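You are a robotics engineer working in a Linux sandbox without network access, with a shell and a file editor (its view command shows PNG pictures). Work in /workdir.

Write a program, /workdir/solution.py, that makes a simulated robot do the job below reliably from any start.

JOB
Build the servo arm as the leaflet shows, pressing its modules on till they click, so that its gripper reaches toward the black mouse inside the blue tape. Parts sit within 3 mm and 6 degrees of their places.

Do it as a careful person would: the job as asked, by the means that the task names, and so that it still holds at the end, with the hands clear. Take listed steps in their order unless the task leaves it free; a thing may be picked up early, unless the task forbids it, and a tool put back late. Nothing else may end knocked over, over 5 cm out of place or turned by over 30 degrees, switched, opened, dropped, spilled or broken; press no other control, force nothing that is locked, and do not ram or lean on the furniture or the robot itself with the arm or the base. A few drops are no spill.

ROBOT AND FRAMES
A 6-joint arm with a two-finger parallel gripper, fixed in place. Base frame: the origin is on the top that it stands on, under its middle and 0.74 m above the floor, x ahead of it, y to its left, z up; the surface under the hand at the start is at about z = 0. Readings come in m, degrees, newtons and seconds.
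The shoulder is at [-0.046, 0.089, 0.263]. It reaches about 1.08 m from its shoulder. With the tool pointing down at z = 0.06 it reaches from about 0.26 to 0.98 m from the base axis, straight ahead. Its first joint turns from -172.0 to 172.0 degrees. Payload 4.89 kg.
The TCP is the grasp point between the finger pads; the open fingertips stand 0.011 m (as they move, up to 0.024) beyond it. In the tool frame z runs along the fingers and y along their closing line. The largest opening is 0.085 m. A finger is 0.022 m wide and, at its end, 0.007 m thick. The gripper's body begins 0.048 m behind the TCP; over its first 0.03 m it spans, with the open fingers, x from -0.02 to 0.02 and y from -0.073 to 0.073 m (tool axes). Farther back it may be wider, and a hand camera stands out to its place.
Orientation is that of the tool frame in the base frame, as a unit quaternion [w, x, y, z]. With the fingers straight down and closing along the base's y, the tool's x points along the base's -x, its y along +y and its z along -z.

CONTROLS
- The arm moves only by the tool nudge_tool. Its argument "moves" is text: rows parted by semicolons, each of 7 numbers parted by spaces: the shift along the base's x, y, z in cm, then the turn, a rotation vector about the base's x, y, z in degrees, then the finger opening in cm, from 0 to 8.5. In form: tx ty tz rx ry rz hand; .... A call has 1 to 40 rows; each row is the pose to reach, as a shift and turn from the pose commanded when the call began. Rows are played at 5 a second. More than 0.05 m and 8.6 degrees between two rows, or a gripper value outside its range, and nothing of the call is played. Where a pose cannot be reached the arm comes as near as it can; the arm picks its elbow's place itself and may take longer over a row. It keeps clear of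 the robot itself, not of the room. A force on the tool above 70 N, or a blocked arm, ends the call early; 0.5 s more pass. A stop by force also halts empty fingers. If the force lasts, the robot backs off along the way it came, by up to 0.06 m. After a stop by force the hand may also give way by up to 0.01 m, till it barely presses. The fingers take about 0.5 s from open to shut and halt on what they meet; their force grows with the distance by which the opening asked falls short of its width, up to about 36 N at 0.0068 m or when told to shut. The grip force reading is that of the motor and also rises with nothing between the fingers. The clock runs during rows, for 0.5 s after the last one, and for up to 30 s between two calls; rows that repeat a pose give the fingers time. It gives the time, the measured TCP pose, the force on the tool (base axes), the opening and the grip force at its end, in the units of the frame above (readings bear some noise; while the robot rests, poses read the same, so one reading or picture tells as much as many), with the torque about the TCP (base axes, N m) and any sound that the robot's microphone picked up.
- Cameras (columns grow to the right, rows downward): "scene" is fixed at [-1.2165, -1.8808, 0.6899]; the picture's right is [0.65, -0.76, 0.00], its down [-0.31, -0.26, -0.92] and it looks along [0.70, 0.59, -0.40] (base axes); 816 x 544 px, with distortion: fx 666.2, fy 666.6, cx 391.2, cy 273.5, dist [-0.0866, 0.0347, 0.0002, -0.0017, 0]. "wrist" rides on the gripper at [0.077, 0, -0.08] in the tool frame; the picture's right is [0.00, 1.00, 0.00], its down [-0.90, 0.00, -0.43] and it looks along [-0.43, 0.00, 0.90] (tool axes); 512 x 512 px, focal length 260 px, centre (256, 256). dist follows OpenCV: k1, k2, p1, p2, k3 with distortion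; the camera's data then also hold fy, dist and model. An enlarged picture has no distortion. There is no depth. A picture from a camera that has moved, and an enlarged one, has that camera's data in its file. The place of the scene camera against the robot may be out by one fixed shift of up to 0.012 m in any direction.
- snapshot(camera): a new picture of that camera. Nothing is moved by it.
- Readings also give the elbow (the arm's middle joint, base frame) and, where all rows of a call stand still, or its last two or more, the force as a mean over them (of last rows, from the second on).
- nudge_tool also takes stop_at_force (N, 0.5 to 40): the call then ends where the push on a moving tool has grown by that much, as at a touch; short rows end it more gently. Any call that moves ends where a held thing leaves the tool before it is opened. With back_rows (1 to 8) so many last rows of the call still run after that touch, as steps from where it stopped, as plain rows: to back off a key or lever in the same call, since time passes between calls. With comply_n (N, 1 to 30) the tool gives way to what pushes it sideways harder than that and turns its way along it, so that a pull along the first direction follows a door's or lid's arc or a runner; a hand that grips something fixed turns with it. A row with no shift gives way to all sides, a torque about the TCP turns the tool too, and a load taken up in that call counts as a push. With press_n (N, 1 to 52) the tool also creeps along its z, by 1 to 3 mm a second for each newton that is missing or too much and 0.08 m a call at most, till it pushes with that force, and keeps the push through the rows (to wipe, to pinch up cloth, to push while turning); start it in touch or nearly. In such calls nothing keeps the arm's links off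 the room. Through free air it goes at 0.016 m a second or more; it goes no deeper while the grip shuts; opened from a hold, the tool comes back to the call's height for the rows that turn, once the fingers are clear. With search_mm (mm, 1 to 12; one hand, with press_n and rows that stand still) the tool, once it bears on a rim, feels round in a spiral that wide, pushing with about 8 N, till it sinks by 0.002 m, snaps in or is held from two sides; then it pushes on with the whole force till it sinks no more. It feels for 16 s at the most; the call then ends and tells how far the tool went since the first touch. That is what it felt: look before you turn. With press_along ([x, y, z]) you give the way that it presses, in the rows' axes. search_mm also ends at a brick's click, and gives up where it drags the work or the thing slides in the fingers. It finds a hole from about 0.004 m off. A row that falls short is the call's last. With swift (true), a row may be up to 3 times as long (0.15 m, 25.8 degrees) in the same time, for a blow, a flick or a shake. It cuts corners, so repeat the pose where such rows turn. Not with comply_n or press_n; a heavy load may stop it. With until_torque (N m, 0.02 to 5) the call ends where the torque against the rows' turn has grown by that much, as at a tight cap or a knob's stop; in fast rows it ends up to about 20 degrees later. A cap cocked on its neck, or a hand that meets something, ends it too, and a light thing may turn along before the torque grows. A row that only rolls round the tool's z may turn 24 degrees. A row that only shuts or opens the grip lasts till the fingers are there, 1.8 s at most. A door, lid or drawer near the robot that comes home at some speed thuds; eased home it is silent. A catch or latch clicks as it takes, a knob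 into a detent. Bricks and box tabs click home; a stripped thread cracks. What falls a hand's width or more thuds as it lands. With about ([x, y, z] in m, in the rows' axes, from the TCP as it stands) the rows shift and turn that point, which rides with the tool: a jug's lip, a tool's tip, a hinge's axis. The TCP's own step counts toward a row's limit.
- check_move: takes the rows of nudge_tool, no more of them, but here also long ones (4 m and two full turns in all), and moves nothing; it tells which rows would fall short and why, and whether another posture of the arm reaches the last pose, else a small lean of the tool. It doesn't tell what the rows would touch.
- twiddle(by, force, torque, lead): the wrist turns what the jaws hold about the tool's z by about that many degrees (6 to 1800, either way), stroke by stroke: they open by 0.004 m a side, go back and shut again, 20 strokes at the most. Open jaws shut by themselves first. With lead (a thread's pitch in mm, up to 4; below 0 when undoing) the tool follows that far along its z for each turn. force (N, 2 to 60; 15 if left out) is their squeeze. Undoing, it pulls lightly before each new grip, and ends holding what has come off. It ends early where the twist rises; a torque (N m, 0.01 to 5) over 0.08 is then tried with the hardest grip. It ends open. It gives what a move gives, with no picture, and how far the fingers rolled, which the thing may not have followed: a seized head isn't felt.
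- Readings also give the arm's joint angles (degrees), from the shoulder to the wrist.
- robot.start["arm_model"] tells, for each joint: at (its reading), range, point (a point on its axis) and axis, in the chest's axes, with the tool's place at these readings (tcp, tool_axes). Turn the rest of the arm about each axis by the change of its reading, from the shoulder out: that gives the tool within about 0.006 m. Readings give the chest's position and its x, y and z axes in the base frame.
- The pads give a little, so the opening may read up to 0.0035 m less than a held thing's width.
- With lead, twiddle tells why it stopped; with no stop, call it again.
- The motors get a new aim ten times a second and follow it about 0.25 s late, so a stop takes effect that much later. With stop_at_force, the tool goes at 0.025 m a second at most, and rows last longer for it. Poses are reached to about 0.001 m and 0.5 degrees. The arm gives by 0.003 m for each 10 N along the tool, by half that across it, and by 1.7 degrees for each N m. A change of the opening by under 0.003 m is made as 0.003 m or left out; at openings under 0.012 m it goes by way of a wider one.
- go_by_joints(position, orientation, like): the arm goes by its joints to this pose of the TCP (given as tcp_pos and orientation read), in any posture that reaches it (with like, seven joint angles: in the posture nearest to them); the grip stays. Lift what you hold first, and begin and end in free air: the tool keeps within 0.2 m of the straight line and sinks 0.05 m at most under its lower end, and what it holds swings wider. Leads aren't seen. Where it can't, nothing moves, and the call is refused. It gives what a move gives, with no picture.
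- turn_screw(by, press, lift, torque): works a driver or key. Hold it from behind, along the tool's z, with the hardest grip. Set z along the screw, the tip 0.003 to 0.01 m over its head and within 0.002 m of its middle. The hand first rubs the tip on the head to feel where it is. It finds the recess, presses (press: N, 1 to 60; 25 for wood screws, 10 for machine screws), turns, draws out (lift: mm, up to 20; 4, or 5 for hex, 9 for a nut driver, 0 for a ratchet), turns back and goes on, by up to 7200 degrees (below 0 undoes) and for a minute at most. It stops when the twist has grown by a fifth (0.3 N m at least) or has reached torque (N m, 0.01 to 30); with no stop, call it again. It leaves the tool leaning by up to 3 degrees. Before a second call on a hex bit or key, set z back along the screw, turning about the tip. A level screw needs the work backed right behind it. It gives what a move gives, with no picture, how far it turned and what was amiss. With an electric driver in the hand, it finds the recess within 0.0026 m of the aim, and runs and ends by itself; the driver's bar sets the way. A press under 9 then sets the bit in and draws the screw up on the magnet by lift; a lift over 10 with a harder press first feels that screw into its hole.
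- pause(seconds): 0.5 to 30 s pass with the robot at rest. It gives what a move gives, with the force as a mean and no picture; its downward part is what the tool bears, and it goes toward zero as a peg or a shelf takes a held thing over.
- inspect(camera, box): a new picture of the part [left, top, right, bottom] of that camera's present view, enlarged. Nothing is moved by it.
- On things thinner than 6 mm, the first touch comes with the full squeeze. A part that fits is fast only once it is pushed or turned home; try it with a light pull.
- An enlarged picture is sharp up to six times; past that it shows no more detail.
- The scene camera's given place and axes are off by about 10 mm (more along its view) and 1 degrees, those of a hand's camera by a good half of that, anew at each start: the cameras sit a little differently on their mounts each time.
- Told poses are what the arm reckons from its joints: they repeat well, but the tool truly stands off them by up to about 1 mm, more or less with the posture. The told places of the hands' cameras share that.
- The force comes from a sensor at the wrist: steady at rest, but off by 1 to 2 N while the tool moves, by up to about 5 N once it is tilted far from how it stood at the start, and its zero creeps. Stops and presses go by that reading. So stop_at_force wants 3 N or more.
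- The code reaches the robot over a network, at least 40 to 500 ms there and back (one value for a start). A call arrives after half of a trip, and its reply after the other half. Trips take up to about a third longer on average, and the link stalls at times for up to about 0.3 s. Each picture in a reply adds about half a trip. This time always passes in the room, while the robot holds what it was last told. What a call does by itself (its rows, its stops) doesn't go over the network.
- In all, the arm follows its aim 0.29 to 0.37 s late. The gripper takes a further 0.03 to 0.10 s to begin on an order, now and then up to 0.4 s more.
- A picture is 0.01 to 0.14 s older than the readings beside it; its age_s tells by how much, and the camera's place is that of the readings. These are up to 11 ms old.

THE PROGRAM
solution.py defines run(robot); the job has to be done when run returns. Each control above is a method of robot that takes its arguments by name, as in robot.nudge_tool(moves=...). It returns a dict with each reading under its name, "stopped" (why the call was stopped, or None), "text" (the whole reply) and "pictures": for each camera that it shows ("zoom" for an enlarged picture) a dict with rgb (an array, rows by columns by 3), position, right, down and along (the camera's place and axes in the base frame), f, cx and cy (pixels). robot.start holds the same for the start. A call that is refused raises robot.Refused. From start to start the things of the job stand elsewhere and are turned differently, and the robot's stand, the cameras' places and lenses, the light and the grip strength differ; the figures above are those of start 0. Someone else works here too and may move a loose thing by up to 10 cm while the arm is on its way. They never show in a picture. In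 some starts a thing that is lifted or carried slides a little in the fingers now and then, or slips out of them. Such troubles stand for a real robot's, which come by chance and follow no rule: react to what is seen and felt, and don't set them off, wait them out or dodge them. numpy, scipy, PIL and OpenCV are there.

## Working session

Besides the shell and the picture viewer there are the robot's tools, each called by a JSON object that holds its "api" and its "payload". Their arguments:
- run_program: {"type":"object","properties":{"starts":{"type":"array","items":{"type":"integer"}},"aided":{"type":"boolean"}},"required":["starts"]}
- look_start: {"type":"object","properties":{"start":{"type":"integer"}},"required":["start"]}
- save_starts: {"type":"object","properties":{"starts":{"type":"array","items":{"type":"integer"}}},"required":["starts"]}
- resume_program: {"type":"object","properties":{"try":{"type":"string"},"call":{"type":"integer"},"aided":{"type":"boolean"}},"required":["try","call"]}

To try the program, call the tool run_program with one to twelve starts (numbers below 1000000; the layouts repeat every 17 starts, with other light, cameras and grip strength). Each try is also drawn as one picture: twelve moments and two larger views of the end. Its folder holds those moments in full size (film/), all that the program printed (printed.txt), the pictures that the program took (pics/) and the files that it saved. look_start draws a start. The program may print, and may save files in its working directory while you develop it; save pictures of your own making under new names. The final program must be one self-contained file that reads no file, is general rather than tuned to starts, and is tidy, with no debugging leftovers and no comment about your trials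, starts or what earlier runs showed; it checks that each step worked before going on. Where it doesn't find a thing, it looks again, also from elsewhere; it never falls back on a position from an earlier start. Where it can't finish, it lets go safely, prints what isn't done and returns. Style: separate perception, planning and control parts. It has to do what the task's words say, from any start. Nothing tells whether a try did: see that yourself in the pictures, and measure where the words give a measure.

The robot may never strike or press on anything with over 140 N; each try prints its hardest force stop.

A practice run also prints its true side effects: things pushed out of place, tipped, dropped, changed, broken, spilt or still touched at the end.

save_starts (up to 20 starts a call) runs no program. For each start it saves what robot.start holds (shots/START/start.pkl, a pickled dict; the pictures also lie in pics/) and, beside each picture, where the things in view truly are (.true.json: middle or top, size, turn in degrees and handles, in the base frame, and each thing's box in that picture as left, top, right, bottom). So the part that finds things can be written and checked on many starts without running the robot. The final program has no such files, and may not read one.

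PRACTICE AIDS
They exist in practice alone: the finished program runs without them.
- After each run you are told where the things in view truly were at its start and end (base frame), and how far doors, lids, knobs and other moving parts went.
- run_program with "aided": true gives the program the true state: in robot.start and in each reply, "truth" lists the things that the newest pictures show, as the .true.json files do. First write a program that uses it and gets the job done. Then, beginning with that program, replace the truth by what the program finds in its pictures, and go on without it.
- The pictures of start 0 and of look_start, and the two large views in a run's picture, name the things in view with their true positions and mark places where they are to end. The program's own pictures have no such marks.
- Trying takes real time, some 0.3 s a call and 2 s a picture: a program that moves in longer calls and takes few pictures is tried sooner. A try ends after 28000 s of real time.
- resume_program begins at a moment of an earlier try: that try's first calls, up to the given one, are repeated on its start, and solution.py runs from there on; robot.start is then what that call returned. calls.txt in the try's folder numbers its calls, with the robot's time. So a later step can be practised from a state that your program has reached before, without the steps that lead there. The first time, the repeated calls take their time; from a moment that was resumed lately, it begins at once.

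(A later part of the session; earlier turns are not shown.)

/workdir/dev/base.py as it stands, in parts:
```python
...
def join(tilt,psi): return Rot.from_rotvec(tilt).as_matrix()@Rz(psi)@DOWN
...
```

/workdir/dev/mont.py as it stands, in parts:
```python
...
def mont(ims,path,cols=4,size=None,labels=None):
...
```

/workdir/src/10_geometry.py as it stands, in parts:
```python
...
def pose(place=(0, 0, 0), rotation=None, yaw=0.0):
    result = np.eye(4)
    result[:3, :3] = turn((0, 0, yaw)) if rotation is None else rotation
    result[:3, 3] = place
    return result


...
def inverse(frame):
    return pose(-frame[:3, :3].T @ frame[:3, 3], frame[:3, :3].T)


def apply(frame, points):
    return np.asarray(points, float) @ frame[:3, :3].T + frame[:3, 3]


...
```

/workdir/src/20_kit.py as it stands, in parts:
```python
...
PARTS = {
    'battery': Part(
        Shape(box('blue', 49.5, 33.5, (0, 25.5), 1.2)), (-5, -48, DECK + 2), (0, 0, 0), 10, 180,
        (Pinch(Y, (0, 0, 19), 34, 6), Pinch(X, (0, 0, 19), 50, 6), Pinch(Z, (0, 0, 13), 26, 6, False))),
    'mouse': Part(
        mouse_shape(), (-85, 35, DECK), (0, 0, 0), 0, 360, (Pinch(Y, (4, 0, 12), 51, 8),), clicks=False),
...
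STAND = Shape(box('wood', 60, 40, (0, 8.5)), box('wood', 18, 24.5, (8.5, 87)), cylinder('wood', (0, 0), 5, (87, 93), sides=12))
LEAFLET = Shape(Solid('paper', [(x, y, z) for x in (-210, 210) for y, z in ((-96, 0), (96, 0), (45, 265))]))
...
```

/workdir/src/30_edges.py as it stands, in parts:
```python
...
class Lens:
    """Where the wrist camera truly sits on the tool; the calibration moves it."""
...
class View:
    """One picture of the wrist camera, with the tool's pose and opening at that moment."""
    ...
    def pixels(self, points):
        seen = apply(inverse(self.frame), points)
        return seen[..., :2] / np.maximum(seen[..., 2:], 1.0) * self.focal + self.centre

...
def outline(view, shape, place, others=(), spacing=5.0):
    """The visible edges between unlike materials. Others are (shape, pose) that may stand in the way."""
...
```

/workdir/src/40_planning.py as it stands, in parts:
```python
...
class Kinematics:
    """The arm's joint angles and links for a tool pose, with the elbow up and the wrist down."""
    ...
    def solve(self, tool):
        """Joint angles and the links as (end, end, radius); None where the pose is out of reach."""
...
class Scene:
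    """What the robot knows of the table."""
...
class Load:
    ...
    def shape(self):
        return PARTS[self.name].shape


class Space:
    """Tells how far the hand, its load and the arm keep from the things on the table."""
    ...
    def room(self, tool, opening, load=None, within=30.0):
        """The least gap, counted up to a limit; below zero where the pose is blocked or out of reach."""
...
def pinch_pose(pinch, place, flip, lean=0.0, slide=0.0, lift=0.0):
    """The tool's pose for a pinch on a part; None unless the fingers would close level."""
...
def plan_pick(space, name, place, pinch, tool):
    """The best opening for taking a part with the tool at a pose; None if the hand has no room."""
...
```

```bash
cd /workdir/runs/009_start10; cat printed.txt | cut -c1-260 | sed 's/"stopped in row \([0-9]*\): the force on the tool changed.*"/STOP \1/' | head -150
```

```text
['arm base board', 'arm leaflet', 'base servo', 'battery', 'camera', 'controller', 'counterweight', 'elbow servo', 'forearm', 'gripper', 'mouse', 'shoulder servo', 'stop button', 'turntable', 'upper arm link', 'wooden gripper stand', 'wrist servo']
board [555.23 219.34   0.08] -0.17794219995632612 [-0.02 -0.02 -0.18] [0.96 0.96 0.99 0.94 0.92 0.95] mount [ 74.77  -0.76 -81.03]
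== battery
  seen [ 0.01  0.22 -0.36] 0.03913501963705812 [0.93] room 7.411017273039818 68 Pinch(closing=(1, 0, 0), point=(0, 0, 19), width=50, depth=6, seats=True)
    down t 87.6 [292.9 442.1  33.6] F [0.2, -0.3, 0.5] [0.05, 0.04, 0.02] w 68.4 0.0 []
    shut t 89.4 [292.9 442.1  33.7] F [0.5, 0.3, 0.4] [0.0, 0.05, 0.02] w 49.9 37.3 []
    lift t 91.7 [292.8 442.1  73.4] F [0.1, 0.2, -0.9] [-0.01, 0.01, -0.02] w 49.9 37.3 []
    over t 96.3 [550.4 171.6  99.9] F [-0.1, 0.0, -0.1] [0.01, -0.01, 0.02] w 49.9 37.5 []
  in hand [-0.8   0.13  0.94] [-0.16  1.31  0.05] [1.]
    end [550.06 171.49  49.77]
    touch 0.2 t 102.1 [550.4 171.6  50. ] F [0.0, -0.7, 2.3] [0.07, -0.01, -0.02] w 49.9 37.8 []
    press 12 0.2 t 104.1 [550.4 171.6  50. ] F [-2.4, -0.6, 12.0] [0.01, 0.12, -0.02] w 49.9 37.6 []
    press 20 0.2 t 106.2 [550.5 171.6  50. ] F [-5.3, -1.1, 20.0] [0.06, 0.11, -0.07] w 49.9 37.8 []
    press 30 0.1 t 108.2 [550.5 171.7  49.9] F [-8.1, -1.2, 30.4] [-0.01, 0.24, -0.02] w 49.9 37.6 []
    ease t 109.6 [550.  171.2  50. ] F [0.7, 0.7, 0.8] [-0.08, 0.1, 0.0] w 49.9 38.0 []
    open t 111.7 [550.  171.2  50. ] F [1.0, 0.5, 0.4] [-0.06, 0.15, 0.01] w 58.0 0.1 []
  after [0.2  0.19 0.12] 0.049120345677527676 [0.98] [0.55, 0.171, 0.029] 0.0 0 [0.016, 0.042] [550.07 171.37  28.55]
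== mouse
  seen [-0.33 -0.71  0.4 ] 0.33555656100227793 [0.93] room 9.0 69 Pinch(closing=(0, 1, 0), point=(4, 0, 12), width=51, depth=8, seats=True)
    down t 121.5 [362.9 340.5  24.3] F [-0.3, -0.4, -0.2] [0.05, -0.04, 0.02] w 69.1 0.0 []
    shut t 123.3 [362.8 340.5  24.6] F [0.2, -0.4, 0.2] [0.06, 0.01, 0.01] w 51.2 37.7 []
    lift t 125.5 [362.6 340.6  65.1] F [-0.7, -0.1, -0.9] [0.03, -0.1, -0.01] w 51.2 38.1 []
    over t 129.5 [474.6 254.7  77.3] F [-0.6, 0.4, -1.2] [-0.06, -0.07, -0.01] w 51.2 38.2 []
  in hand [-0.29 -0.09  0.08] [ 0.06 -2.42 -0.15] [0.9]
    end [474.11 254.68  37.85]
    touch 0.8 t 133.9 [474.6 254.7  38.7] F [-0.3, -1.4, 2.3] [0.13, 0.08, 0.0] w 51.2 37.2 []
    open t 135.7 [474.  253.7  36.6] F [-0.3, 0.0, 0.2] [0.01, -0.05, 0.02] w 58.8 0.0 []
  after [0.73 0.02 0.5 ] 0.2686695411073193 [0.94] [0.471, 0.255, 0.03] 0.0 0 [0.014, 0.046] [470.32 254.62  29.42]
== stop button
  seen [ 0.21  0.6  -0.08] 0.025069399991934915 [0.93] room 9.0 48 Pinch(closing=(np.float64(1.0), np.float64(0.0), np.float64(0.0)), point=(0, 0, 9), width=30, depth=6, seats=True)
    down t 148.4 [453.4 -15.3  27. ] F [0.5, 0.1, 0.1] [-0.01, 0.09, 0.02] w 48.0 0.0 []
    shut t 150.3 [453.5 -15.3  27. ] F [0.4, 0.3, 0.0] [-0.02, 0.07, 0.02] w 29.5 38.6 []
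    lift t 152.7 [452.6 -15.1  66.6] F [0.3, 0.2, -0.3] [-0.01, 0.06, -0.03] w 29.5 37.4 []
    over t 155.4 [470.5 171.9  93.1] F [0.4, -0.2, -0.5] [0.02, 0.07, 0.01] w 29.5 37.6 []
  in hand [-0.19  0.06  0.15] [-0.05 -0.18  0.  ] [0.89]
    end [469.96 171.85  43.25]
    touch 10.5 t 159.7 [470.3 172.1  53.8] F [-0.2, -0.5, 0.5] [0.07, 0.05, 0.01] w 29.5 37.7 [STOP 5]
    twist 10.3 t 161.7 [470.2 172.2  53.6] F [-0.9, -0.5, 6.2] [0.07, 0.14, 0.01] w 29.5 37.4 []
    twist 10.1 t 163.8 [470.2 172.2  53.4] F [-1.7, -0.6, 6.6] [0.04, 0.05, 0.01] w 29.5 37.9 []
    twist 9.6 t 165.8 [469.9 172.1  52.9] F [-1.1, -0.8, 5.9] [0.06, 0.09, 0.03] w 29.5 37.1 []
    twist 9.0 t 167.9 [469.9 172.   52.3] F [-0.6, -0.1, 3.3] [0.01, 0.03, 0.03] w 29.5 37.9 []
    twist 5.7 t 169.9 [470.  171.9  49. ] F [-2.2, -0.5, 8.4] [0.02, 0.09, -0.33] w 30.0 38.6 []
    press 12 5.7 t 171.9 [470.  171.8  49. ] F [-3.3, -0.2, 11.7] [0.0, 0.09, -0.31] w 30.0 37.7 []
    press 20 0.0 t 174.0 [470.  171.6  43.3] F [-4.7, -0.1, 19.3] [-0.08, 0.08, -0.07] w 30.0 37.8 ['heard: snap']
    press 30 -2.9 t 176.0 [470.4 171.4  40.4] F [-7.5, -0.8, 30.2] [-0.06, 0.18, 0.02] w 30.0 37.7 []
    ease t 177.5 [470.3 171.5  40.5] F [3.1, -1.2, -1.9] [-0.08, 0.07, 0.01] w 30.0 37.8 []
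    open t 179.5 [470.5 171.5  42.3] F [0.4, 0.1, 0.3] [-0.01, 0.07, 0.0] w 37.9 0.0 []
  after [0.24 0.06 0.12] -4.774048664715375 [0.94] [0.47, 0.172, 0.03] 2.0 0 [0.017, 0.043] [470.07 171.62  29.41]
== controller
  seen [-0.1  -0.29 -0.04] -0.34263421156839513 [0.92] room 9.0 78 Pinch(closing=(1, 0, 0), point=(0, 0, 8), width=60, depth=5.5, seats=True)
    down t 190.0 [183.  345.6  21.5] F [0.1, 0.4, -0.2] [-0.06, 0.03, 0.01] w 78.0 0.1 []
    shut t 191.9 [183.  345.6  21.7] F [0.2, -0.6, -0.9] [0.07, 0.03, 0.01] w 60.0 37.7 []
    lift t 194.1 [182.8 345.5  61.2] F [0.5, -0.3, -0.5] [0.03, 0.07, -0.02] w 60.0 37.2 []
    over t 199.1 [633.3 170.7  87.6] F [0.0, -0.2, -0.9] [0.04, 0.03, -0.01] w 60.0 37.5 []
  in hand [ 0.31 -0.05 -0.42] [0.04 1.76 0.08] [0.83]
    end [633.06 171.04  37.99]
    touch 9.0 t 203.6 [633.  171.7  47. ] F [-0.1, -0.9, -0.4] [0.13, -0.02, 0.02] w 60.0 37.2 [STOP 6]
    press 12 1.6 t 205.6 [633.3 171.6  39.6] F [-3.3, -0.3, 10.8] [-0.06, 0.15, 0.04] w 60.0 37.7 []
    press 20 0.6 t 207.7 [633.  172.   38.6] F [-5.7, -1.4, 19.7] [0.06, 0.34, 0.01] w 60.0 37.7 ['heard: snap']
    press 30 0.6 t 209.7 [633.1 172.   38.6] F [-9.1, -1.2, 29.6] [0.0, 0.37, 0.0] w 60.0 37.6 []
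    ease t 211.1 [633.  172.   38.6] F [1.8, 2.6, 2.0] [0.0, 0.19, 0.0] w 60.0 37.4 []
    open t 213.2 [632.4 171.   37.7] F [0.2, 0.0, 0.0] [0.0, 0.05, 0.02] w 67.9 0.1 []
  after [0.24 0.66 0.3 ] -0.41836976502922535 [0.92] [0.633, 0.172, 0.029] 0.0 0 [0.017, 0.04] [633.07 171.11  27.83]
== base servo
  seen [ 0.47  0.03 -0.02] -0.07071066145556415 [0.9] room 9.0 38 Pinch(closing=(0, 1, 0), point=(0, 0, 31), width=20, depth=4.5, seats=True)
    down t 223.0 [528.8  89.9  49.9] F [0.1, 0.0, 0.2] [-0.02, 0.01, 0.02] w 37.9 0.1 []
    shut t 224.9 [528.8  90.   50. ] F [0.4, 0.1, 0.4] [-0.03, 0.07, 0.01] w 19.9 38.1 []
    lift t 227.1 [528.3  90.   90.5] F [0.6, -0.2, -0.9] [0.04, 0.08, 0.0] w 19.9 37.7 []
    over t 232.1 [619.9 254.5 127.3] F [0.3, -0.6, -0.9] [0.08, 0.03, 0.01] w 19.9 37.4 []
  in hand [-1.02  0.2   1.18] [-0.05 -0.42  0.4 ] [0.89]
    end [620.16 254.29  63.74]
    touch 3.6 t 239.0 [620.  254.4  67.3] F [-0.7, -0.1, -0.2] [0.08, -0.03, 0.02] w 19.9 38.1 [STOP 18]
    press 12 3.4 t 241.1 [620.1 254.5  67.1] F [-4.0, -1.1, 12.3] [0.02, 0.11, 0.03] w 19.9 38.0 []
    press 20 2.4 t 243.1 [619.9 254.4  66.1] F [-8.1, -0.2, 19.8] [0.04, 0.29, 0.03] w 19.9 37.8 ['heard: snap']
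    press 30 2.4 t 245.1 [619.9 254.4  66.1] F [-11.1, -1.2, 29.8] [0.04, 0.35, 0.0] w 19.9 37.9 []
    ease t 246.6 [619.8 254.4  66.1] F [1.5, 1.9, 1.9] [0.09, 0.11, 0.01] w 19.9 38.1 []
    open t 248.7 [619.8 254.4  65. ] F [0.4, -0.5, -0.5] [0.06, 0.04, 0.02] w 28.1 0.0 []
  after [1.05 0.4  0.04] -0.29781240079748095 [1.] [0.62, 0.255, 0.04] 0.0 0 [0.016, 0.063] [620.32 254.1   37.55]
== turntable
  seen [-0.07 -0.21 -0.28] 0.18302261169378653 [0.96] room 9.0 74 Pinch(closing=(np.float64(1.0), np.float64(0.0), np.float64(0.0)), point=(0, 0, 7), width=56, depth=5, seats=True)
    down t 261.0 [632.2  31.7  21.2] F [0.1, 0.1, -0.3] [-0.01, 0.02, 0.01] w 74.0 0.0 []
    shut t 262.8 [632.1  31.9  21.6] F [0.8, -0.7, 0.0] [0.09, 0.14, -0.01] w 55.6 37.7 []
    lift t 265.1 [632.2  31.8  61. ] F [0.1, -0.8, -0.6] [0.1, 0.01, 0.01] w 55.6 37.5 []
    over t 268.2 [629.9 254.5 123.7] F [-0.1, -0.9, 0.2] [0.14, -0.05, -0.01] w 55.6 37.7 []
  in hand [-0.21 -0.04 -0.08] [-0.01  0.39 -0.  ] [0.8]
    end [630.31 254.24  73.6 ]
    touch 3.1 t 273.5 [630.8 254.1  76.7] F [0.6, -0.3, 1.4] [0.03, 0.11, 0.03] w 55.6 37.8 [STOP 10]
    press 12 3.0 t 275.5 [630.8 254.1  76.6] F [-2.7, -1.3, 10.0] [0.05, 0.15, 0.01] w 55.6 37.6 []
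    press 20 2.8 t 277.6 [630.9 254.2  76.4] F [-5.8, -1.5, 19.5] [-0.02, 0.21, 0.02] w 55.6 37.6 []
    press 30 -1.5 t 279.6 [630.5 254.5  72.1] F [-8.0, -2.6, 28.9] [0.0, 0.44, 0.04] w 55.6 37.5 ['heard: snap']
    ease t 283.9 [630.4 254.5  72.2] F [-0.7, -0.7, 4.9] [0.06, 0.19, 0.02] w 55.6 37.7 []
    open t 286.3 [630.3 254.5  72.2] F [0.5, -0.2, -0.6] [0.03, 0.09, 0.02] w 64.8 0.0 []
  after [ 0.17 -1.34  0.06] 0.07651874222807742 [1.] [0.63, 0.255, 0.066] 180.0 0 [0.054, 0.077] [630.31 254.13  63.3 ]
== shoulder servo
  seen [0.06 0.34 0.17] -0.584145266218087 [0.96] room 9.0 59.5 Pinch(closing=(0, 1, 0), point=(0, 0, 31), width=41.5, depth=5, seats=True)
    down t 298.2 [657.5 -37.2  48.1] F [0.0, 0.2, 0.3] [-0.01, 0.01, 0.02] w 59.5 0.1 []
    shut t 300.0 [657.6 -37.2  48.4] F [0.1, -0.7, 0.4] [0.08, 0.01, 0.01] w 42.0 37.3 []
    lift t 302.2 [657.5 -37.3  88. ] F [-0.3, -0.7, -0.8] [0.08, -0.03, -0.02] w 42.0 37.7 []
    over t 305.9 [629.4 253.7 163.6] F [0.1, -0.6, -1.7] [0.09, 0.03, 0.01] w 42.0 37.5 []
  in hand [0.41 0.03 0.32] [-0.07  0.53  0.24] [0.88]
    end [629.83 254.15 112.95]
    touch 3.6 t 311.2 [629.7 254.2 116.6] F [0.2, 0.2, 0.7] [0.01, 0.05, 0.03] w 42.0 37.5 [STOP 10]
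    press 12 3.4 t 313.2 [630.  254.3 116.4] F [-2.6, -0.8, 11.7] [0.01, 0.2, 0.03] w 42.0 37.7 []
    press 20 2.4 t 315.2 [630.  254.2 115.4] F [-3.5, 0.2, 19.1] [0.07, 0.4, 0.01] w 42.0 37.4 ['heard: snap']
    press 30 2.2 t 317.3 [630.1 254.3 115.2] F [-6.1, -0.9, 27.7] [0.13, 0.29, 0.0] w 42.0 37.4 []
    ease t 321.6 [629.9 254.2 115.2] F [0.7, 0.9, 4.6] [0.17, 0.03, 0.0] w 42.0 37.5 []
    open t 324.0 [629.9 254.2 115.2] F [0.4, -0.8, 0.1] [0.1, 0.06, 0.02] w 49.2 0.0 []
  after [1.02 0.2  0.19] -0.10042046999782812 [0.83] [0.638, 0.255, 0.091] 0.0 0 [0.067, 0.115] [637.7  254.12  88.81]
== upper arm link
  seen [ 0.56 -0.57 -0.24] -0.28772195243371357 [1.] room 9.0 50 Pinch(closing=(0, 1, 0), point=(0, 0, 52), width=32, depth=9, seats=True)
    down t 336.0 [895.5 272.3  66.3] F [-0.8, -0.4, 0.5] [0.05, -0.11, 0.0] w 49.2 0.0 []
    shut t 337.8 [895.7 272.2  66.7] F [0.6, -0.7, -0.1] [0.11, 0.1, 0.02] w 31.9 37.7 []
    lift t 340.0 [895.7 272.  106.3] F [0.2, -0.4, -0.5] [0.04, 0.04, -0.01] w 31.9 37.2 []
    over t 343.6 [630.5 254.  219.6] F [0.5, -0.5, 0.1] [0.07, 0.09, 0.01] w 31.9 38.1 []
  in hand [ 0.07  0.34 -0.11] [-0.16  0.29  0.1 ] [0.87]
    end [630.26 254.34 169.66]
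    touch 3.2 t 348.8 [630.  254.5 172.9] F [0.2, -0.5, 0.6] [0.05, 0.07, 0.03] w 31.9 37.2 [STOP 10]
    press 12 2.9 t 350.8 [630.5 254.5 172.6] F [-1.8, -1.5, 11.7] [0.11, 0.12, 0.04] w 31.9 37.5 []
    press 20 2.0 t 352.8 [630.8 254.5 171.7] F [-4.7, -2.0, 19.2] [0.02, 0.32, 0.07] w 31.9 37.3 ['heard: snap']
    press 30 1.9 t 354.8 [631.  254.6 171.6] F [-8.3, -3.1, 30.3] [0.09, 0.3, 0.01] w 31.9 37.1 []
    ease t 359.1 [630.8 254.6 171.6] F [-1.9, -1.2, 5.2] [0.12, -0.03, 0.02] w 31.9 37.6 []
    open t 361.6 [630.7 254.5 171.6] F [0.3, -0.8, 0.2] [0.12, 0.08, 0.01] w 40.0 0.1 []
  after [-0.95 -0.44  0.34] -0.2568027066661532 [1.] [0.63, 0.255, 0.144] 180.0 0 [0.105, 0.183] [630.28 254.16 141.8 ]
== elbow servo
  seen [-0.34  0.14  0.05] -0.3164978189334988 [0.93] room 9.0 59.5 Pinch(closing=(0, 1, 0), point=(0, 0, 31), width=41.5, depth=5, seats=True)
    down t 372.0 [836.9 179.1  48.2] F [0.6, -0.5, 0.4] [0.06, 0.11, 0.0] w 60.0 0.0 []
    shut t 373.8 [836.5 179.3  48.7] F [0.6, -0.3, 0.3] [0.05, 0.1, 0.01] w 42.0 37.1 []
    lift t 376.1 [836.5 179.3  88.2] F [0.0, -0.4, -0.9] [0.06, 0.02, -0.03] w 42.0 37.2 []
    over t 383.6 [630.7 254.  269.2] F [-0.1, -0.3, -0.7] [0.03, 0.0, 0.01] w 42.0 37.3 []
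  in hand [0.47 0.23 0.18] [-0.06 -0.43  0.08] [0.89]
    end [630.75 253.99 219.36]
    touch 3.7 t 388.9 [630.7 254.5 223.1] F [0.2, -0.8, 0.8] [0.12, 0.08, 0.0] w 42.0 37.7 [STOP 10]
    press 12 3.4 t 391.0 [631.2 254.6 222.8] F [-1.4, -1.2, 11.2] [0.09, 0.22, -0.02] w 42.0 37.1 []
    press 20 2.2 t 393.0 [631.6 254.5 221.6] F [-4.2, -1.1, 20.0] [0.05, 0.28, -0.02] w 42.0 37.1 ['heard: snap']
    press 30 2.0 t 395.0 [631.6 254.5 221.4] F [-4.5, -1.2, 28.0] [0.03, 0.1, -0.04] w 42.0 37.8 []
    ease t 399.3 [631.1 254.4 221.5] F [0.1, -0.3, 6.1] [0.06, -0.21, -0.03] w 42.0 37.7 []
    open t 401.8 [631.1 254.4 221.5] F [0.3, -0.5, -0.1] [0.06, 0.05, 0.0] w 49.2 0.1 []
  after [0.2  0.17 0.48] 0.08321874029216146 [0.83] [0.638, 0.255, 0.197] 0.0 0 [0.173, 0.221] [637.65 254.15 194.81]
== forearm
no plan
== counterweight
  seen [ 0.16 -0.61  0.01] -0.4056830546218748 [0.92] room 9.0 46 Pinch(closing=(0, 1, 0), point=(0, 0, 9), width=28, depth=6.5, seats=True)
    down t 415.9 [851.5 337.3  26.1] F [0.3, 0.0, 0.5] [-0.01, 0.06, 0.02] w 46.0 0.0 []
    shut t 417.7 [851.5 337.3  26.2] F [0.0, -0.2, 0.4] [0.02, 0.02, 0.02] w 28.1 37.2 []
    lift t 419.9 [850.9 337.2  66.2] F [-0.5, -0.5, -1.3] [0.1, -0.06, -0.01] w 28.1 37.7 []
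    over t 423.7 [660.2 254.3 299.7] F [0.5, -0.9, -0.4] [0.11, 0.1, -0.01] w 28.1 37.3 []
  in hand [ 0.42 -0.05 -0.69] [ 0.09  1.   -0.05] [0.99]
    end [660.38 254.16 249.92]
    touch -0.6 t 429.4 [660.6 254.5 249.3] F [-0.5, -0.3, -1.0] [0.03, -0.04, -0.01] w 28.1 37.6 []
    press 12 -11.7 t 431.4 [661.1 254.5 238.2] F [-0.1, -0.5, 10.3] [-0.01, 0.35, 0.08] w 28.1 37.6 []
```

```bash
cd /workdir/runs/009_start10; cat printed.txt | cut -c1-200 | sed 's/"stopped in row \([0-9]*\): the force on the tool changed.*"/STOP \1/' | sed -n 150,165p; cd /workdir; cat dev/mont.py; python - <<'E'
import pickle,sys
sys.path.insert(0,'dev')
from mont import *
L=pickle.load(open('runs/009_start10/log.pkl','rb'))
S=[l for l in L if l['tag']=='survey']
print(len(S),[l['tag'] for l in L][:30])
mont([l['rgb'] for l in S[::2]],'pics/s10_survey.png',4,400,[str(i) for i in range(8)])
E
```

```text
    press 12 -11.7 t 431.4 [661.1 254.5 238.2] F [-0.1, -0.5, 10.3] [-0.01, 0.35, 0.08] w 28.1 37.6 []
    press 20 -12.0 t 433.5 [661.2 254.4 237.9] F [0.4, -0.7, 20.0] [0.02, 0.61, 0.05] w 28.1 37.9 []
    press 30 -12.1 t 435.5 [661.6 254.4 237.8] F [-1.5, -1.3, 28.3] [0.07, 0.76, 0.02] w 28.1 37.4 []
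    ease t 439.8 [661.1 254.4 238.3] F [0.3, -1.1, 8.0] [0.13, 0.37, -0.02] w 28.1 37.5 []
    open t 442.3 [661.1 254.4 238. ] F [0.8, -0.7, 0.7] [0.08, 0.08, 0.0] w 36.4 0.0 ['heard: thud']
  after [-0.08  1.67 -0.04] 1.253714255217883 [0.36] [0.731, 0.255, 0.008] -1.0 0 [0.0, 0.016] [660.24 254.09 231.62]
== wrist servo
no plan
== gripper
  seen [-0.04  0.3   0.  ] -0.2760854767876424 [0.89] room 9.0 41 Pinch(closing=(0, 1, 0), point=(0, 0, 111), width=23, depth=7.5, seats=True)
    down t 455.3 [361.1 -46.8 127.5] F [0.2, 0.0, 0.1] [0.0, 0.04, 0.0] w 41.3 0.0 []
    shut t 457.2 [361.1 -46.7 127.7] F [-0.1, 0.1, 0.6] [-0.01, 0.02, 0.01] w 22.8 37.7 []
    lift t 459.4 [360.8 -46.8 167.9] F [-0.1, 0.3, -0.3] [-0.02, 0.02, -0.02] w 22.8 37.9 []
    over t 463.2 [470.7 255.1 277.5] F [-0.1, -0.6, -0.1] [0.08, -0.02, 0.0] w 22.8 37.5 []
  in hand [-0.52 -0.05  0.47] [ 0.17 -0.1  -0.02] [0.86]
    end [470.38 254.94 227.35]
import numpy as np, cv2
def mont(ims,path,cols=4,size=None,labels=None):
    if size: ims=[cv2.resize(i,(size,size),interpolation=cv2.INTER_AREA if i.shape[0]>size else cv2.INTER_CUBIC) for i in ims]
    h=max(i.shape[0] for i in ims); w=max(i.shape[1] for i in ims)
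    rows=(len(ims)+cols-1)//cols
    W=np.zeros((rows*h,cols*w,3),np.uint8)
    for k,i in enumerate(ims):
        i=np.ascontiguousarray(i).copy()
        if labels: cv2.putText(i,str(labels[k]),(4,16),0,0.55,(0,0,0),3); cv2.putText(i,str(labels[k]),(4,16),0,0.55,(255,255,0),1)
        W[k//cols*h:k//cols*h+i.shape[0],k%cols*w:k%cols*w+i.shape[1]]=i
    cv2.imwrite(path,W[...,::-1])
def gam(i,g=0.7): return (255*(i/255.)**g).astype(np.uint8)
16 ['cal', 'cal', 'cal', 'cal', 'cal', 'cal', 'mount', 'fingers', 'fingers', 'survey', 'survey', 'survey', 'survey', 'survey', 'survey', 'survey', 'survey', 'survey', 'survey', 'survey', 'survey', 'survey', 'survey', 'survey', 'survey', 'hover', 'grip', 'over', 'seated', 'after']
```

View /workdir/pics/s10_survey.png

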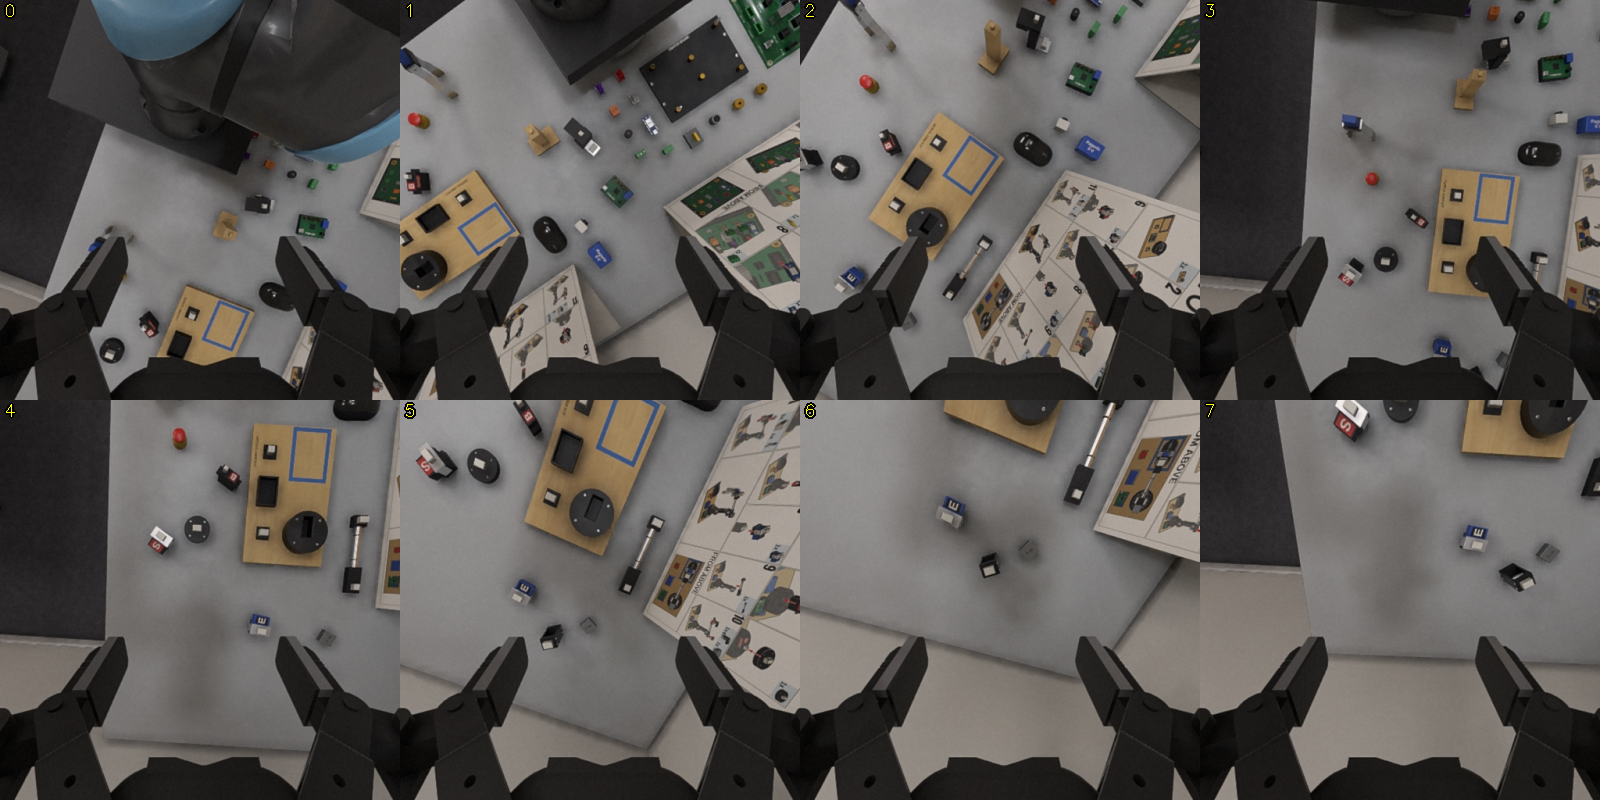

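```bash
cd /workdir; cat > dev/lib.py <<'E'
import glob,pickle,sys,json,re
import numpy as np,cv2
sys.path.insert(0,'/workdir/dev')
from mont import *
exec(''.join(open(f).read() for f in sorted(glob.glob('/workdir/src/[1-6]*.py'))))
np.set_printoptions(suppress=True,precision=2,linewidth=200)
NAMES={'arm battery':'battery','black mouse':'mouse','servo controller':'controller','red stop button':'stop button','blue elbow servo':'elbow servo','forearm tube':'forearm','small gripper':'gripper','white camera':'camera'}
def load(run):
    L=pickle.load(open(f'/workdir/runs/{run}/log.pkl','rb')); lens=Lens()
    for l in L:
        if l['tag']=='mount': lens.mount=l['mount']
    for l in L:
        if 'rgb' in l: l['v']=View(dict(rgb=l['rgb'],f=l['f'],cx=l['c'][0],cy=l['c'][1]),l['tool'],l['w'],lens)
    return L,lens
def wire(v,things,img=None,col=(0,255,0),k=1):
    im=cv2.resize(v.rgb if img is None else img,None,fx=k,fy=k,interpolation=cv2.INTER_CUBIC) if img is None else img
    for sh,T in things:
        for s in sh.solids:
            for e in s.edges:
                P=apply(T,e)
                if (apply(inverse(v.frame),P)[:,2]<5).any(): continue
                p=(v.pixels(P)+.5)*k-.5; cv2.line(im,tuple((p[0]*16).astype(int)),tuple((p[1]*16).astype(int)),col,1,cv2.LINE_AA,4)
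    return im
def dots(v,sh,T,others=(),k=1,img=None,col=(0,255,0)):
    im=cv2.resize(v.rgb,None,fx=k,fy=k,interpolation=cv2.INTER_CUBIC) if img is None else img
    o=outline(v,sh,T,others)
    for p in (o.pixels+.5)*k-.5: cv2.circle(im,tuple((p*16).astype(int)),14,col,-1,cv2.LINE_AA,4)
    return im
E
grep -h -i leaflet layouts.txt | head -5 | cut -c1-250; python - <<'E'
import json,glob
for s in (0,10,3):
    for f in glob.glob(f'/workdir/shots/{s}/**/*.true.json',recursive=True):
        d=json.load(open(f)); d=d if isinstance(d,list) else d.get('things',d)
        for o in d:
            if 'leaflet' in o['name'] or 'stand' in o['name']: print(s,o)
E
python - <<'E'
exec(open('/workdir/dev/lib.py').read())
L,lens=load('009_start10')
S=[l['v'] for l in L if l['tag']=='survey'][::2]
T=pose((563,532,0),yaw=2)
mont([wire(v,[(LEAFLET,T)]) for v in (S[1],S[2],S[5],S[6])],'/workdir/pics/a.png',2)
E
```

```text
    board leaflet            [0.005, 0.479, 0.133] [0.42, 0.193, 0.265] 0.0 0 
    arm leaflet              [0.591, 0.536, 0.133] [0.42, 0.193, 0.265] 0.0 0 
    board leaflet            [0.413, 0.406, 0.133] [0.42, 0.193, 0.265] -45.0 0 
    arm leaflet              [0.508, 0.569, 0.133] [0.42, 0.193, 0.265] -2.0 0 
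0 {'name': 'board leaflet', 'centre': [0.005, 0.479, 0.133], 'size': [0.42, 0.193, 0.265], 'yaw': 0.0, 'tilt': 0, 'foot_top_z': [0.0, 0.265], 'box': [164, 0, 452, 142]}
0 {'name': 'board leaflet', 'centre': [0.005, 0.479, 0.133], 'size': [0.42, 0.193, 0.265], 'yaw': 0.0, 'tilt': 0, 'foot_top_z': [0.0, 0.265], 'box': [41, 98, 175, 191]}
10 {'name': 'wooden gripper stand', 'centre': [0.255, 0.165, 0.047], 'size': [0.06, 0.04, 0.093], 'yaw': 0.0, 'tilt': 0, 'foot_top_z': [0.0, 0.093], 'box': [134, 81, 185, 131]}
10 {'name': 'wooden gripper stand', 'centre': [0.255, 0.165, 0.047], 'size': [0.06, 0.04, 0.093], 'yaw': 0.0, 'tilt': 0, 'foot_top_z': [0.0, 0.093], 'box': [531, 249, 547, 270]}
3 {'name': 'wooden gripper stand', 'centre': [0.355, 0.215, 0.047], 'size': [0.06, 0.04, 0.093], 'yaw': 0.0, 'tilt': 0, 'foot_top_z': [0.0, 0.093], 'box': [220, 129, 252, 177]}
3 {'name': 'wooden gripper stand', 'centre': [0.355, 0.215, 0.047], 'size': [0.06, 0.04, 0.093], 'yaw': 0.0, 'tilt': 0, 'foot_top_z': [0.0, 0.093], 'box': [196, 158, 212, 183]}
```

View /workdir/pics/a.png

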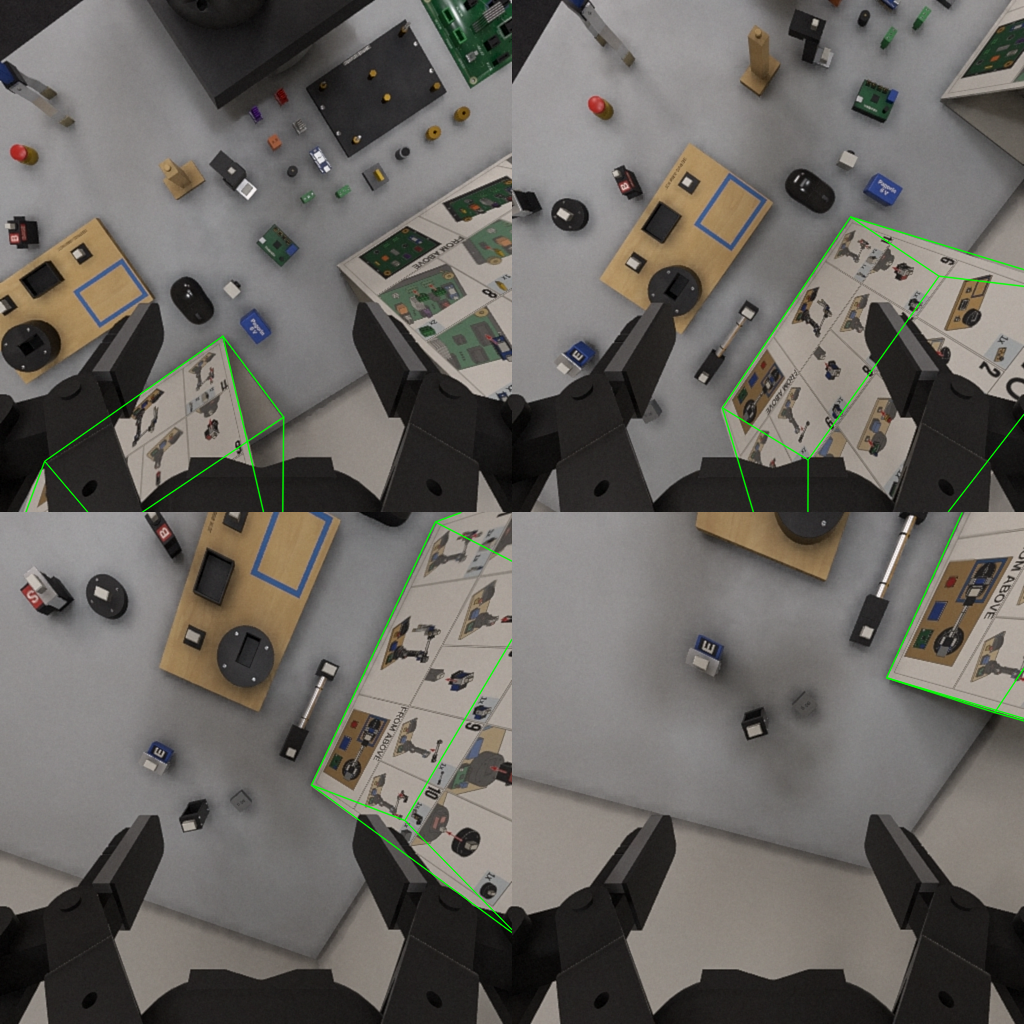

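```bash
cd /workdir; cat >> dev/lib.py <<'E'
def start_of(s): return pickle.load(open(f'/workdir/shots/{s}/start.pkl','rb'))
def layout(s):
    out={}; on=False
    for line in open('/workdir/layouts.txt'):
        m=re.match(r'\s*(?:start|==)?\s*(\d+)\b',line)
        if not line.startswith('    '): on=bool(m) and int(m.group(1))==s; continue
        m=re.match(r'\s+(.+?)\s+(\[.*?\]) (\[.*?\]) (\S+)',line)
        if on and m: out[NAMES.get(m.group(1),m.group(1))]=(np.array(json.loads(m.group(2)))*1000,np.array(json.loads(m.group(3)))*1000,float(m.group(4)))
    return out
def tpose(o,shape): return pose((o[0][0],o[0][1],0),yaw=o[2])@pose((-shape.middle[0],-shape.middle[1],0))
E
head -30 layouts.txt | cut -c1-150; grep -c . layouts.txt; grep -v '^    ' layouts.txt | cut -c1-200
```

```text
== start 0 [0.2891, 0.4799, 0.2847] [0.0, 0.0, 1.0, 0.0] [49.9, 7.5, 0.0, 106.2, 113.7, 90.0, 49.9] [-1.2165 -1.8808  0.6899] 260.2 None (512, 512, 3)
    arm battery              [0.376, 0.408, 0.013] [0.05, 0.034, 0.026] -5.0 0 
    black mouse              [0.584, 0.326, 0.016] [0.092, 0.052, 0.032] -173.0 0 
    servo controller         [0.394, -0.067, 0.012] [0.06, 0.046, 0.023] 57.0 0 
    red stop button          [0.328, 0.253, 0.013] [0.03, 0.03, 0.026] -172.0 0 
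    base servo               [0.847, 0.147, 0.024] [0.054, 0.02, 0.047] 128.0 0 
    turntable                [1.055, 0.096, 0.012] [0.056, 0.056, 0.023] -108.0 0 
    shoulder servo           [0.916, 0.137, 0.024] [0.045, 0.042, 0.048] -169.0 0 
    upper arm link           [0.785, 0.047, 0.039] [0.026, 0.032, 0.078] -89.0 0 
    blue elbow servo         [0.932, -0.027, 0.024] [0.045, 0.042, 0.048] 68.0 0 
    forearm tube             [0.798, 0.328, 0.013] [0.166, 0.028, 0.025] 1.0 0 
    counterweight            [0.867, 0.216, 0.008] [0.028, 0.028, 0.016] 36.0 0 
    wrist servo              [0.597, -0.066, 0.033] [0.074, 0.036, 0.065] -27.0 0 
    small gripper            [0.643, 0.016, 0.06] [0.022, 0.057, 0.119] 55.0 0 
    white camera             [0.382, 0.253, 0.013] [0.024, 0.024, 0.026] -60.0 0 
    board leaflet            [0.005, 0.479, 0.133] [0.42, 0.193, 0.265] 0.0 0 
    green terminal block     [0.197, 0.255, 0.011] [0.021, 0.012, 0.022] 0.0 0 
== start 1 [0.6038, 0.1747, 0.2909] [0.0, 0.0, 1.0, 0.0] [4.3, 12.4, 0.0, 99.3, 111.7, 90.0, 4.3] [-0.5149 -1.2138  1.5393] 260.2 None (512, 512, 3)
    arm battery              [0.355, 0.308, 0.013] [0.05, 0.034, 0.026] -16.0 0 
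    black mouse              [0.446, 0.368, 0.016] [0.092, 0.052, 0.032] -79.0 0 
    servo controller         [0.598, -0.013, 0.012] [0.06, 0.046, 0.023] -92.0 0 
    base servo               [0.84, 0.347, 0.024] [0.054, 0.02, 0.047] -35.0 0 
    turntable                [0.678, 0.063, 0.012] [0.056, 0.056, 0.023] -68.0 0 
    shoulder servo           [0.835, 0.282, 0.024] [0.045, 0.042, 0.048] -173.0 0 
    upper arm link           [0.856, 0.214, 0.039] [0.026, 0.032, 0.078] -116.0 0 
    blue elbow servo         [1.001, 0.217, 0.024] [0.045, 0.042, 0.048] 151.0 0 
    forearm tube             [0.63, 0.391, 0.013] [0.166, 0.028, 0.025] 10.0 0 
    counterweight            [0.789, 0.147, 0.008] [0.028, 0.028, 0.016] -133.0 0 
    wrist servo              [0.269, 0.275, 0.033] [0.074, 0.036, 0.065] -128.0 0 
    small gripper            [0.414, 0.118, 0.06] [0.022, 0.057, 0.119] -131.0 0 
284
== start 0 [0.2891, 0.4799, 0.2847] [0.0, 0.0, 1.0, 0.0] [49.9, 7.5, 0.0, 106.2, 113.7, 90.0, 49.9] [-1.2165 -1.8808  0.6899] 260.2 None (512, 512, 3)
== start 1 [0.6038, 0.1747, 0.2909] [0.0, 0.0, 1.0, 0.0] [4.3, 12.4, 0.0, 99.3, 111.7, 90.0, 4.3] [-0.5149 -1.2138  1.5393] 260.2 None (512, 512, 3)
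== start 2 [0.4607, -0.3064, 0.3263] [0.0, 0.0, 1.0, 0.0] [-52.8, 1.7, 0.0, 106.0, 107.8, 90.0, -52.8] [-2.157  -0.5444  0.798 ] 260.2 None (512, 512, 3)
== start 3 [0.4044, 0.2383, 0.3039] [0.0, 0.0, 1.0, 0.0] [16.0, -9.6, 0.0, 119.9, 110.4, 90.0, 16.0] [-1.2947 -1.6177  0.814 ] 260.2 None (512, 512, 3)
== start 4 [0.1763, -0.4062, 0.2924] [0.001, 0.0, 1.0, 0.0] [-92.6, -8.4, 0.0, 120.7, 112.3, 89.9, -92.5] [ 0.2277 -0.6355  0.5399] 260.2 None (512, 512, 3)
== start 5 [0.531, -0.0411, 0.3222] [0.0, 0.0, 1.0, 0.0] [-21.4, -2.5, 0.0, 110.9, 108.4, 90.0, -21.4] [ 1.1052 -1.332   1.4016] 260.2 None (512, 512, 3)
== start 6 [0.6009, 0.2175, 0.3289] [0.0, 0.0, 1.0, 0.0] [8.6, 12.3, 0.0, 93.6, 105.8, 90.0, 8.6] [-1.6821  0.0524  1.4009] 260.2 None (512, 512, 3)
== start 7 [0.4704, -0.0067, 0.3229] [0.001, 0.001, 1.0, -0.001] [-20.0, -11.9, 0.0, 118.8, 107.0, 90.0, -19.9] [-2.4791 -0.265   1.0086] 260.2 None (512, 512, 3)
== start 8 [0.3095, 0.3593, 0.2834] [0.0, 0.0, 1.0, 0.0] [37.4, -5.6, 0.0, 119.8, 114.2, 90.0, 37.4] [ 1.0403 -1.1269  1.5588] 260.2 None (512, 512, 3)
== start 9 [0.4647, -0.2442, 0.2953] [0.0, 0.0, 1.0, -0.001] [-47.5, -1.2, 0.0, 113.8, 112.7, 90.1, -47.5] [-1.3827 -0.411   1.3816] 260.2 None (512, 512, 3)
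== start 10 [0.3626, 0.2897, 0.3464] [0.0, 0.0, 1.0, 0.0] [25.1, -11.5, 0.0, 114.9, 103.4, 90.0, 25.1] [ 0.9753 -1.2239  1.5033] 260.2 None (512, 512, 3)
== start 11 [0.3753, -0.3406, 0.3343] [-0.002, 0.0, 1.0, 0.0] [-63.9, -4.2, 0.0, 110.6, 106.3, 90.1, -63.9] [-2.0496 -0.1327  0.7366] 260.2 None (512, 512, 3)
== start 12 [0.5064, -0.0168, 0.2843] [0.0, 0.0, 1.0, 0.0] [-19.6, -4.2, 0.0, 118.4, 114.2, 90.0, -19.6] [0.2269 0.483  0.541 ] 260.2 None (512, 512, 3)
== start 13 [0.127, 0.4414, 0.3115] [-0.001, -0.002, 1.0, -0.001] [63.9, -5.8, 0.0, 115.5, 109.6, 90.0, 63.7] [0.2232 0.4878 0.6974] 260.2 None (512, 512, 3)
== start 14 [0.3369, 0.3878, 0.3153] [0.0, 0.0, 1.0, 0.0] [38.2, -1.6, 0.0, 111.1, 109.5, 90.0, 38.2] [-0.7128 -1.1062  1.4337] 260.2 None (512, 512, 3)
== start 15 [0.5177, 0.3445, 0.2755] [-0.001, 0.0, 1.0, 0.0] [23.4, 13.4, 0.0, 100.5, 113.9, 89.9, 23.4] [ 0.4023 -0.4765  0.5477] 260.2 None (512, 512, 3)
== start 16 [0.2512, 0.4003, 0.2419] [-0.001, 0.001, 1.0, -0.001] [46.8, -1.5, 0.0, 122.9, 121.2, 90.0, 46.9] [-0.6591 -1.3181  1.3884] 260.2 None (512, 512, 3)
```

```bash
cd /workdir; python - <<'E'
exec(open('/workdir/dev/lib.py').read())
ims=[cv2.resize(start_of(s)['pictures']['scene']['rgb'],(408,272),interpolation=cv2.INTER_AREA) for s in range(17)]
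mont(ims,'/workdir/pics/a.png',4,None,list(range(17)))
st=start_of(10); kin=Kinematics(st); print(kin.shoulder,kin.offset,kin.upper,kin.fore,kin.wrist,kin.hand,kin.limits); print(st['arm_model']['range']); print(st.keys())
lay=layout(10); sc=Scene(board=pose((555,219.4,0)))
for n in PARTS: 
    if n in lay: sc.loose[n]=tpose(lay[n],PARTS[n].shape)
sc.loose['wrist servo']=tpose(((180,213),0,-74),PARTS['wrist servo'].shape)
sc.fixtures=[(STAND,pose((255,165,0))),(LEAFLET,pose((563,532,0),yaw=2))]
for n in ('forearm','wrist servo'):
    sp=Space(kin,sc,n); p=PARTS[n].pinches[0]
    for flip in (1,-1):
        t=pinch_pose(p,sc.loose[n],flip); s=kin.solve(t)
        print(n,flip,t[:3,3],s and s[0],sp.room(t,p.width+8),plan_pick(sp,n,sc.loose[n],p,t) is not None)
E
```

```text
[ 60.1  -0.1 263.1] 134.01718999999997 425.05158805331763 391.9540287584321 100.08429000000002 242.04151 [[-167.  167.]
 [ -92.  109.]
 [   9.  156.]
 [ -63.  270.]
 [  25.  155.]
 [-172.  172.]]
[[-170.0, 170.0], [-95.0, 112.0], [0.0, 0.0], [2.0, 164.0], [-66.0, 273.0], [-170.0, 170.0], [-175.0, 175.0]]
dict_keys(['stopped', 'text', 'time_s', 'tcp_pos', 'orientation', 'ft_force', 'ft_torque', 'width', 'grip_force', 'joint angles', 'elbow', 'chest position', 'chest axes', 'pictures', 'arm_model'])Traceback (most recent call last):
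  File "<stdin>", line 13, in <module>
KeyError: 'forearm'
```

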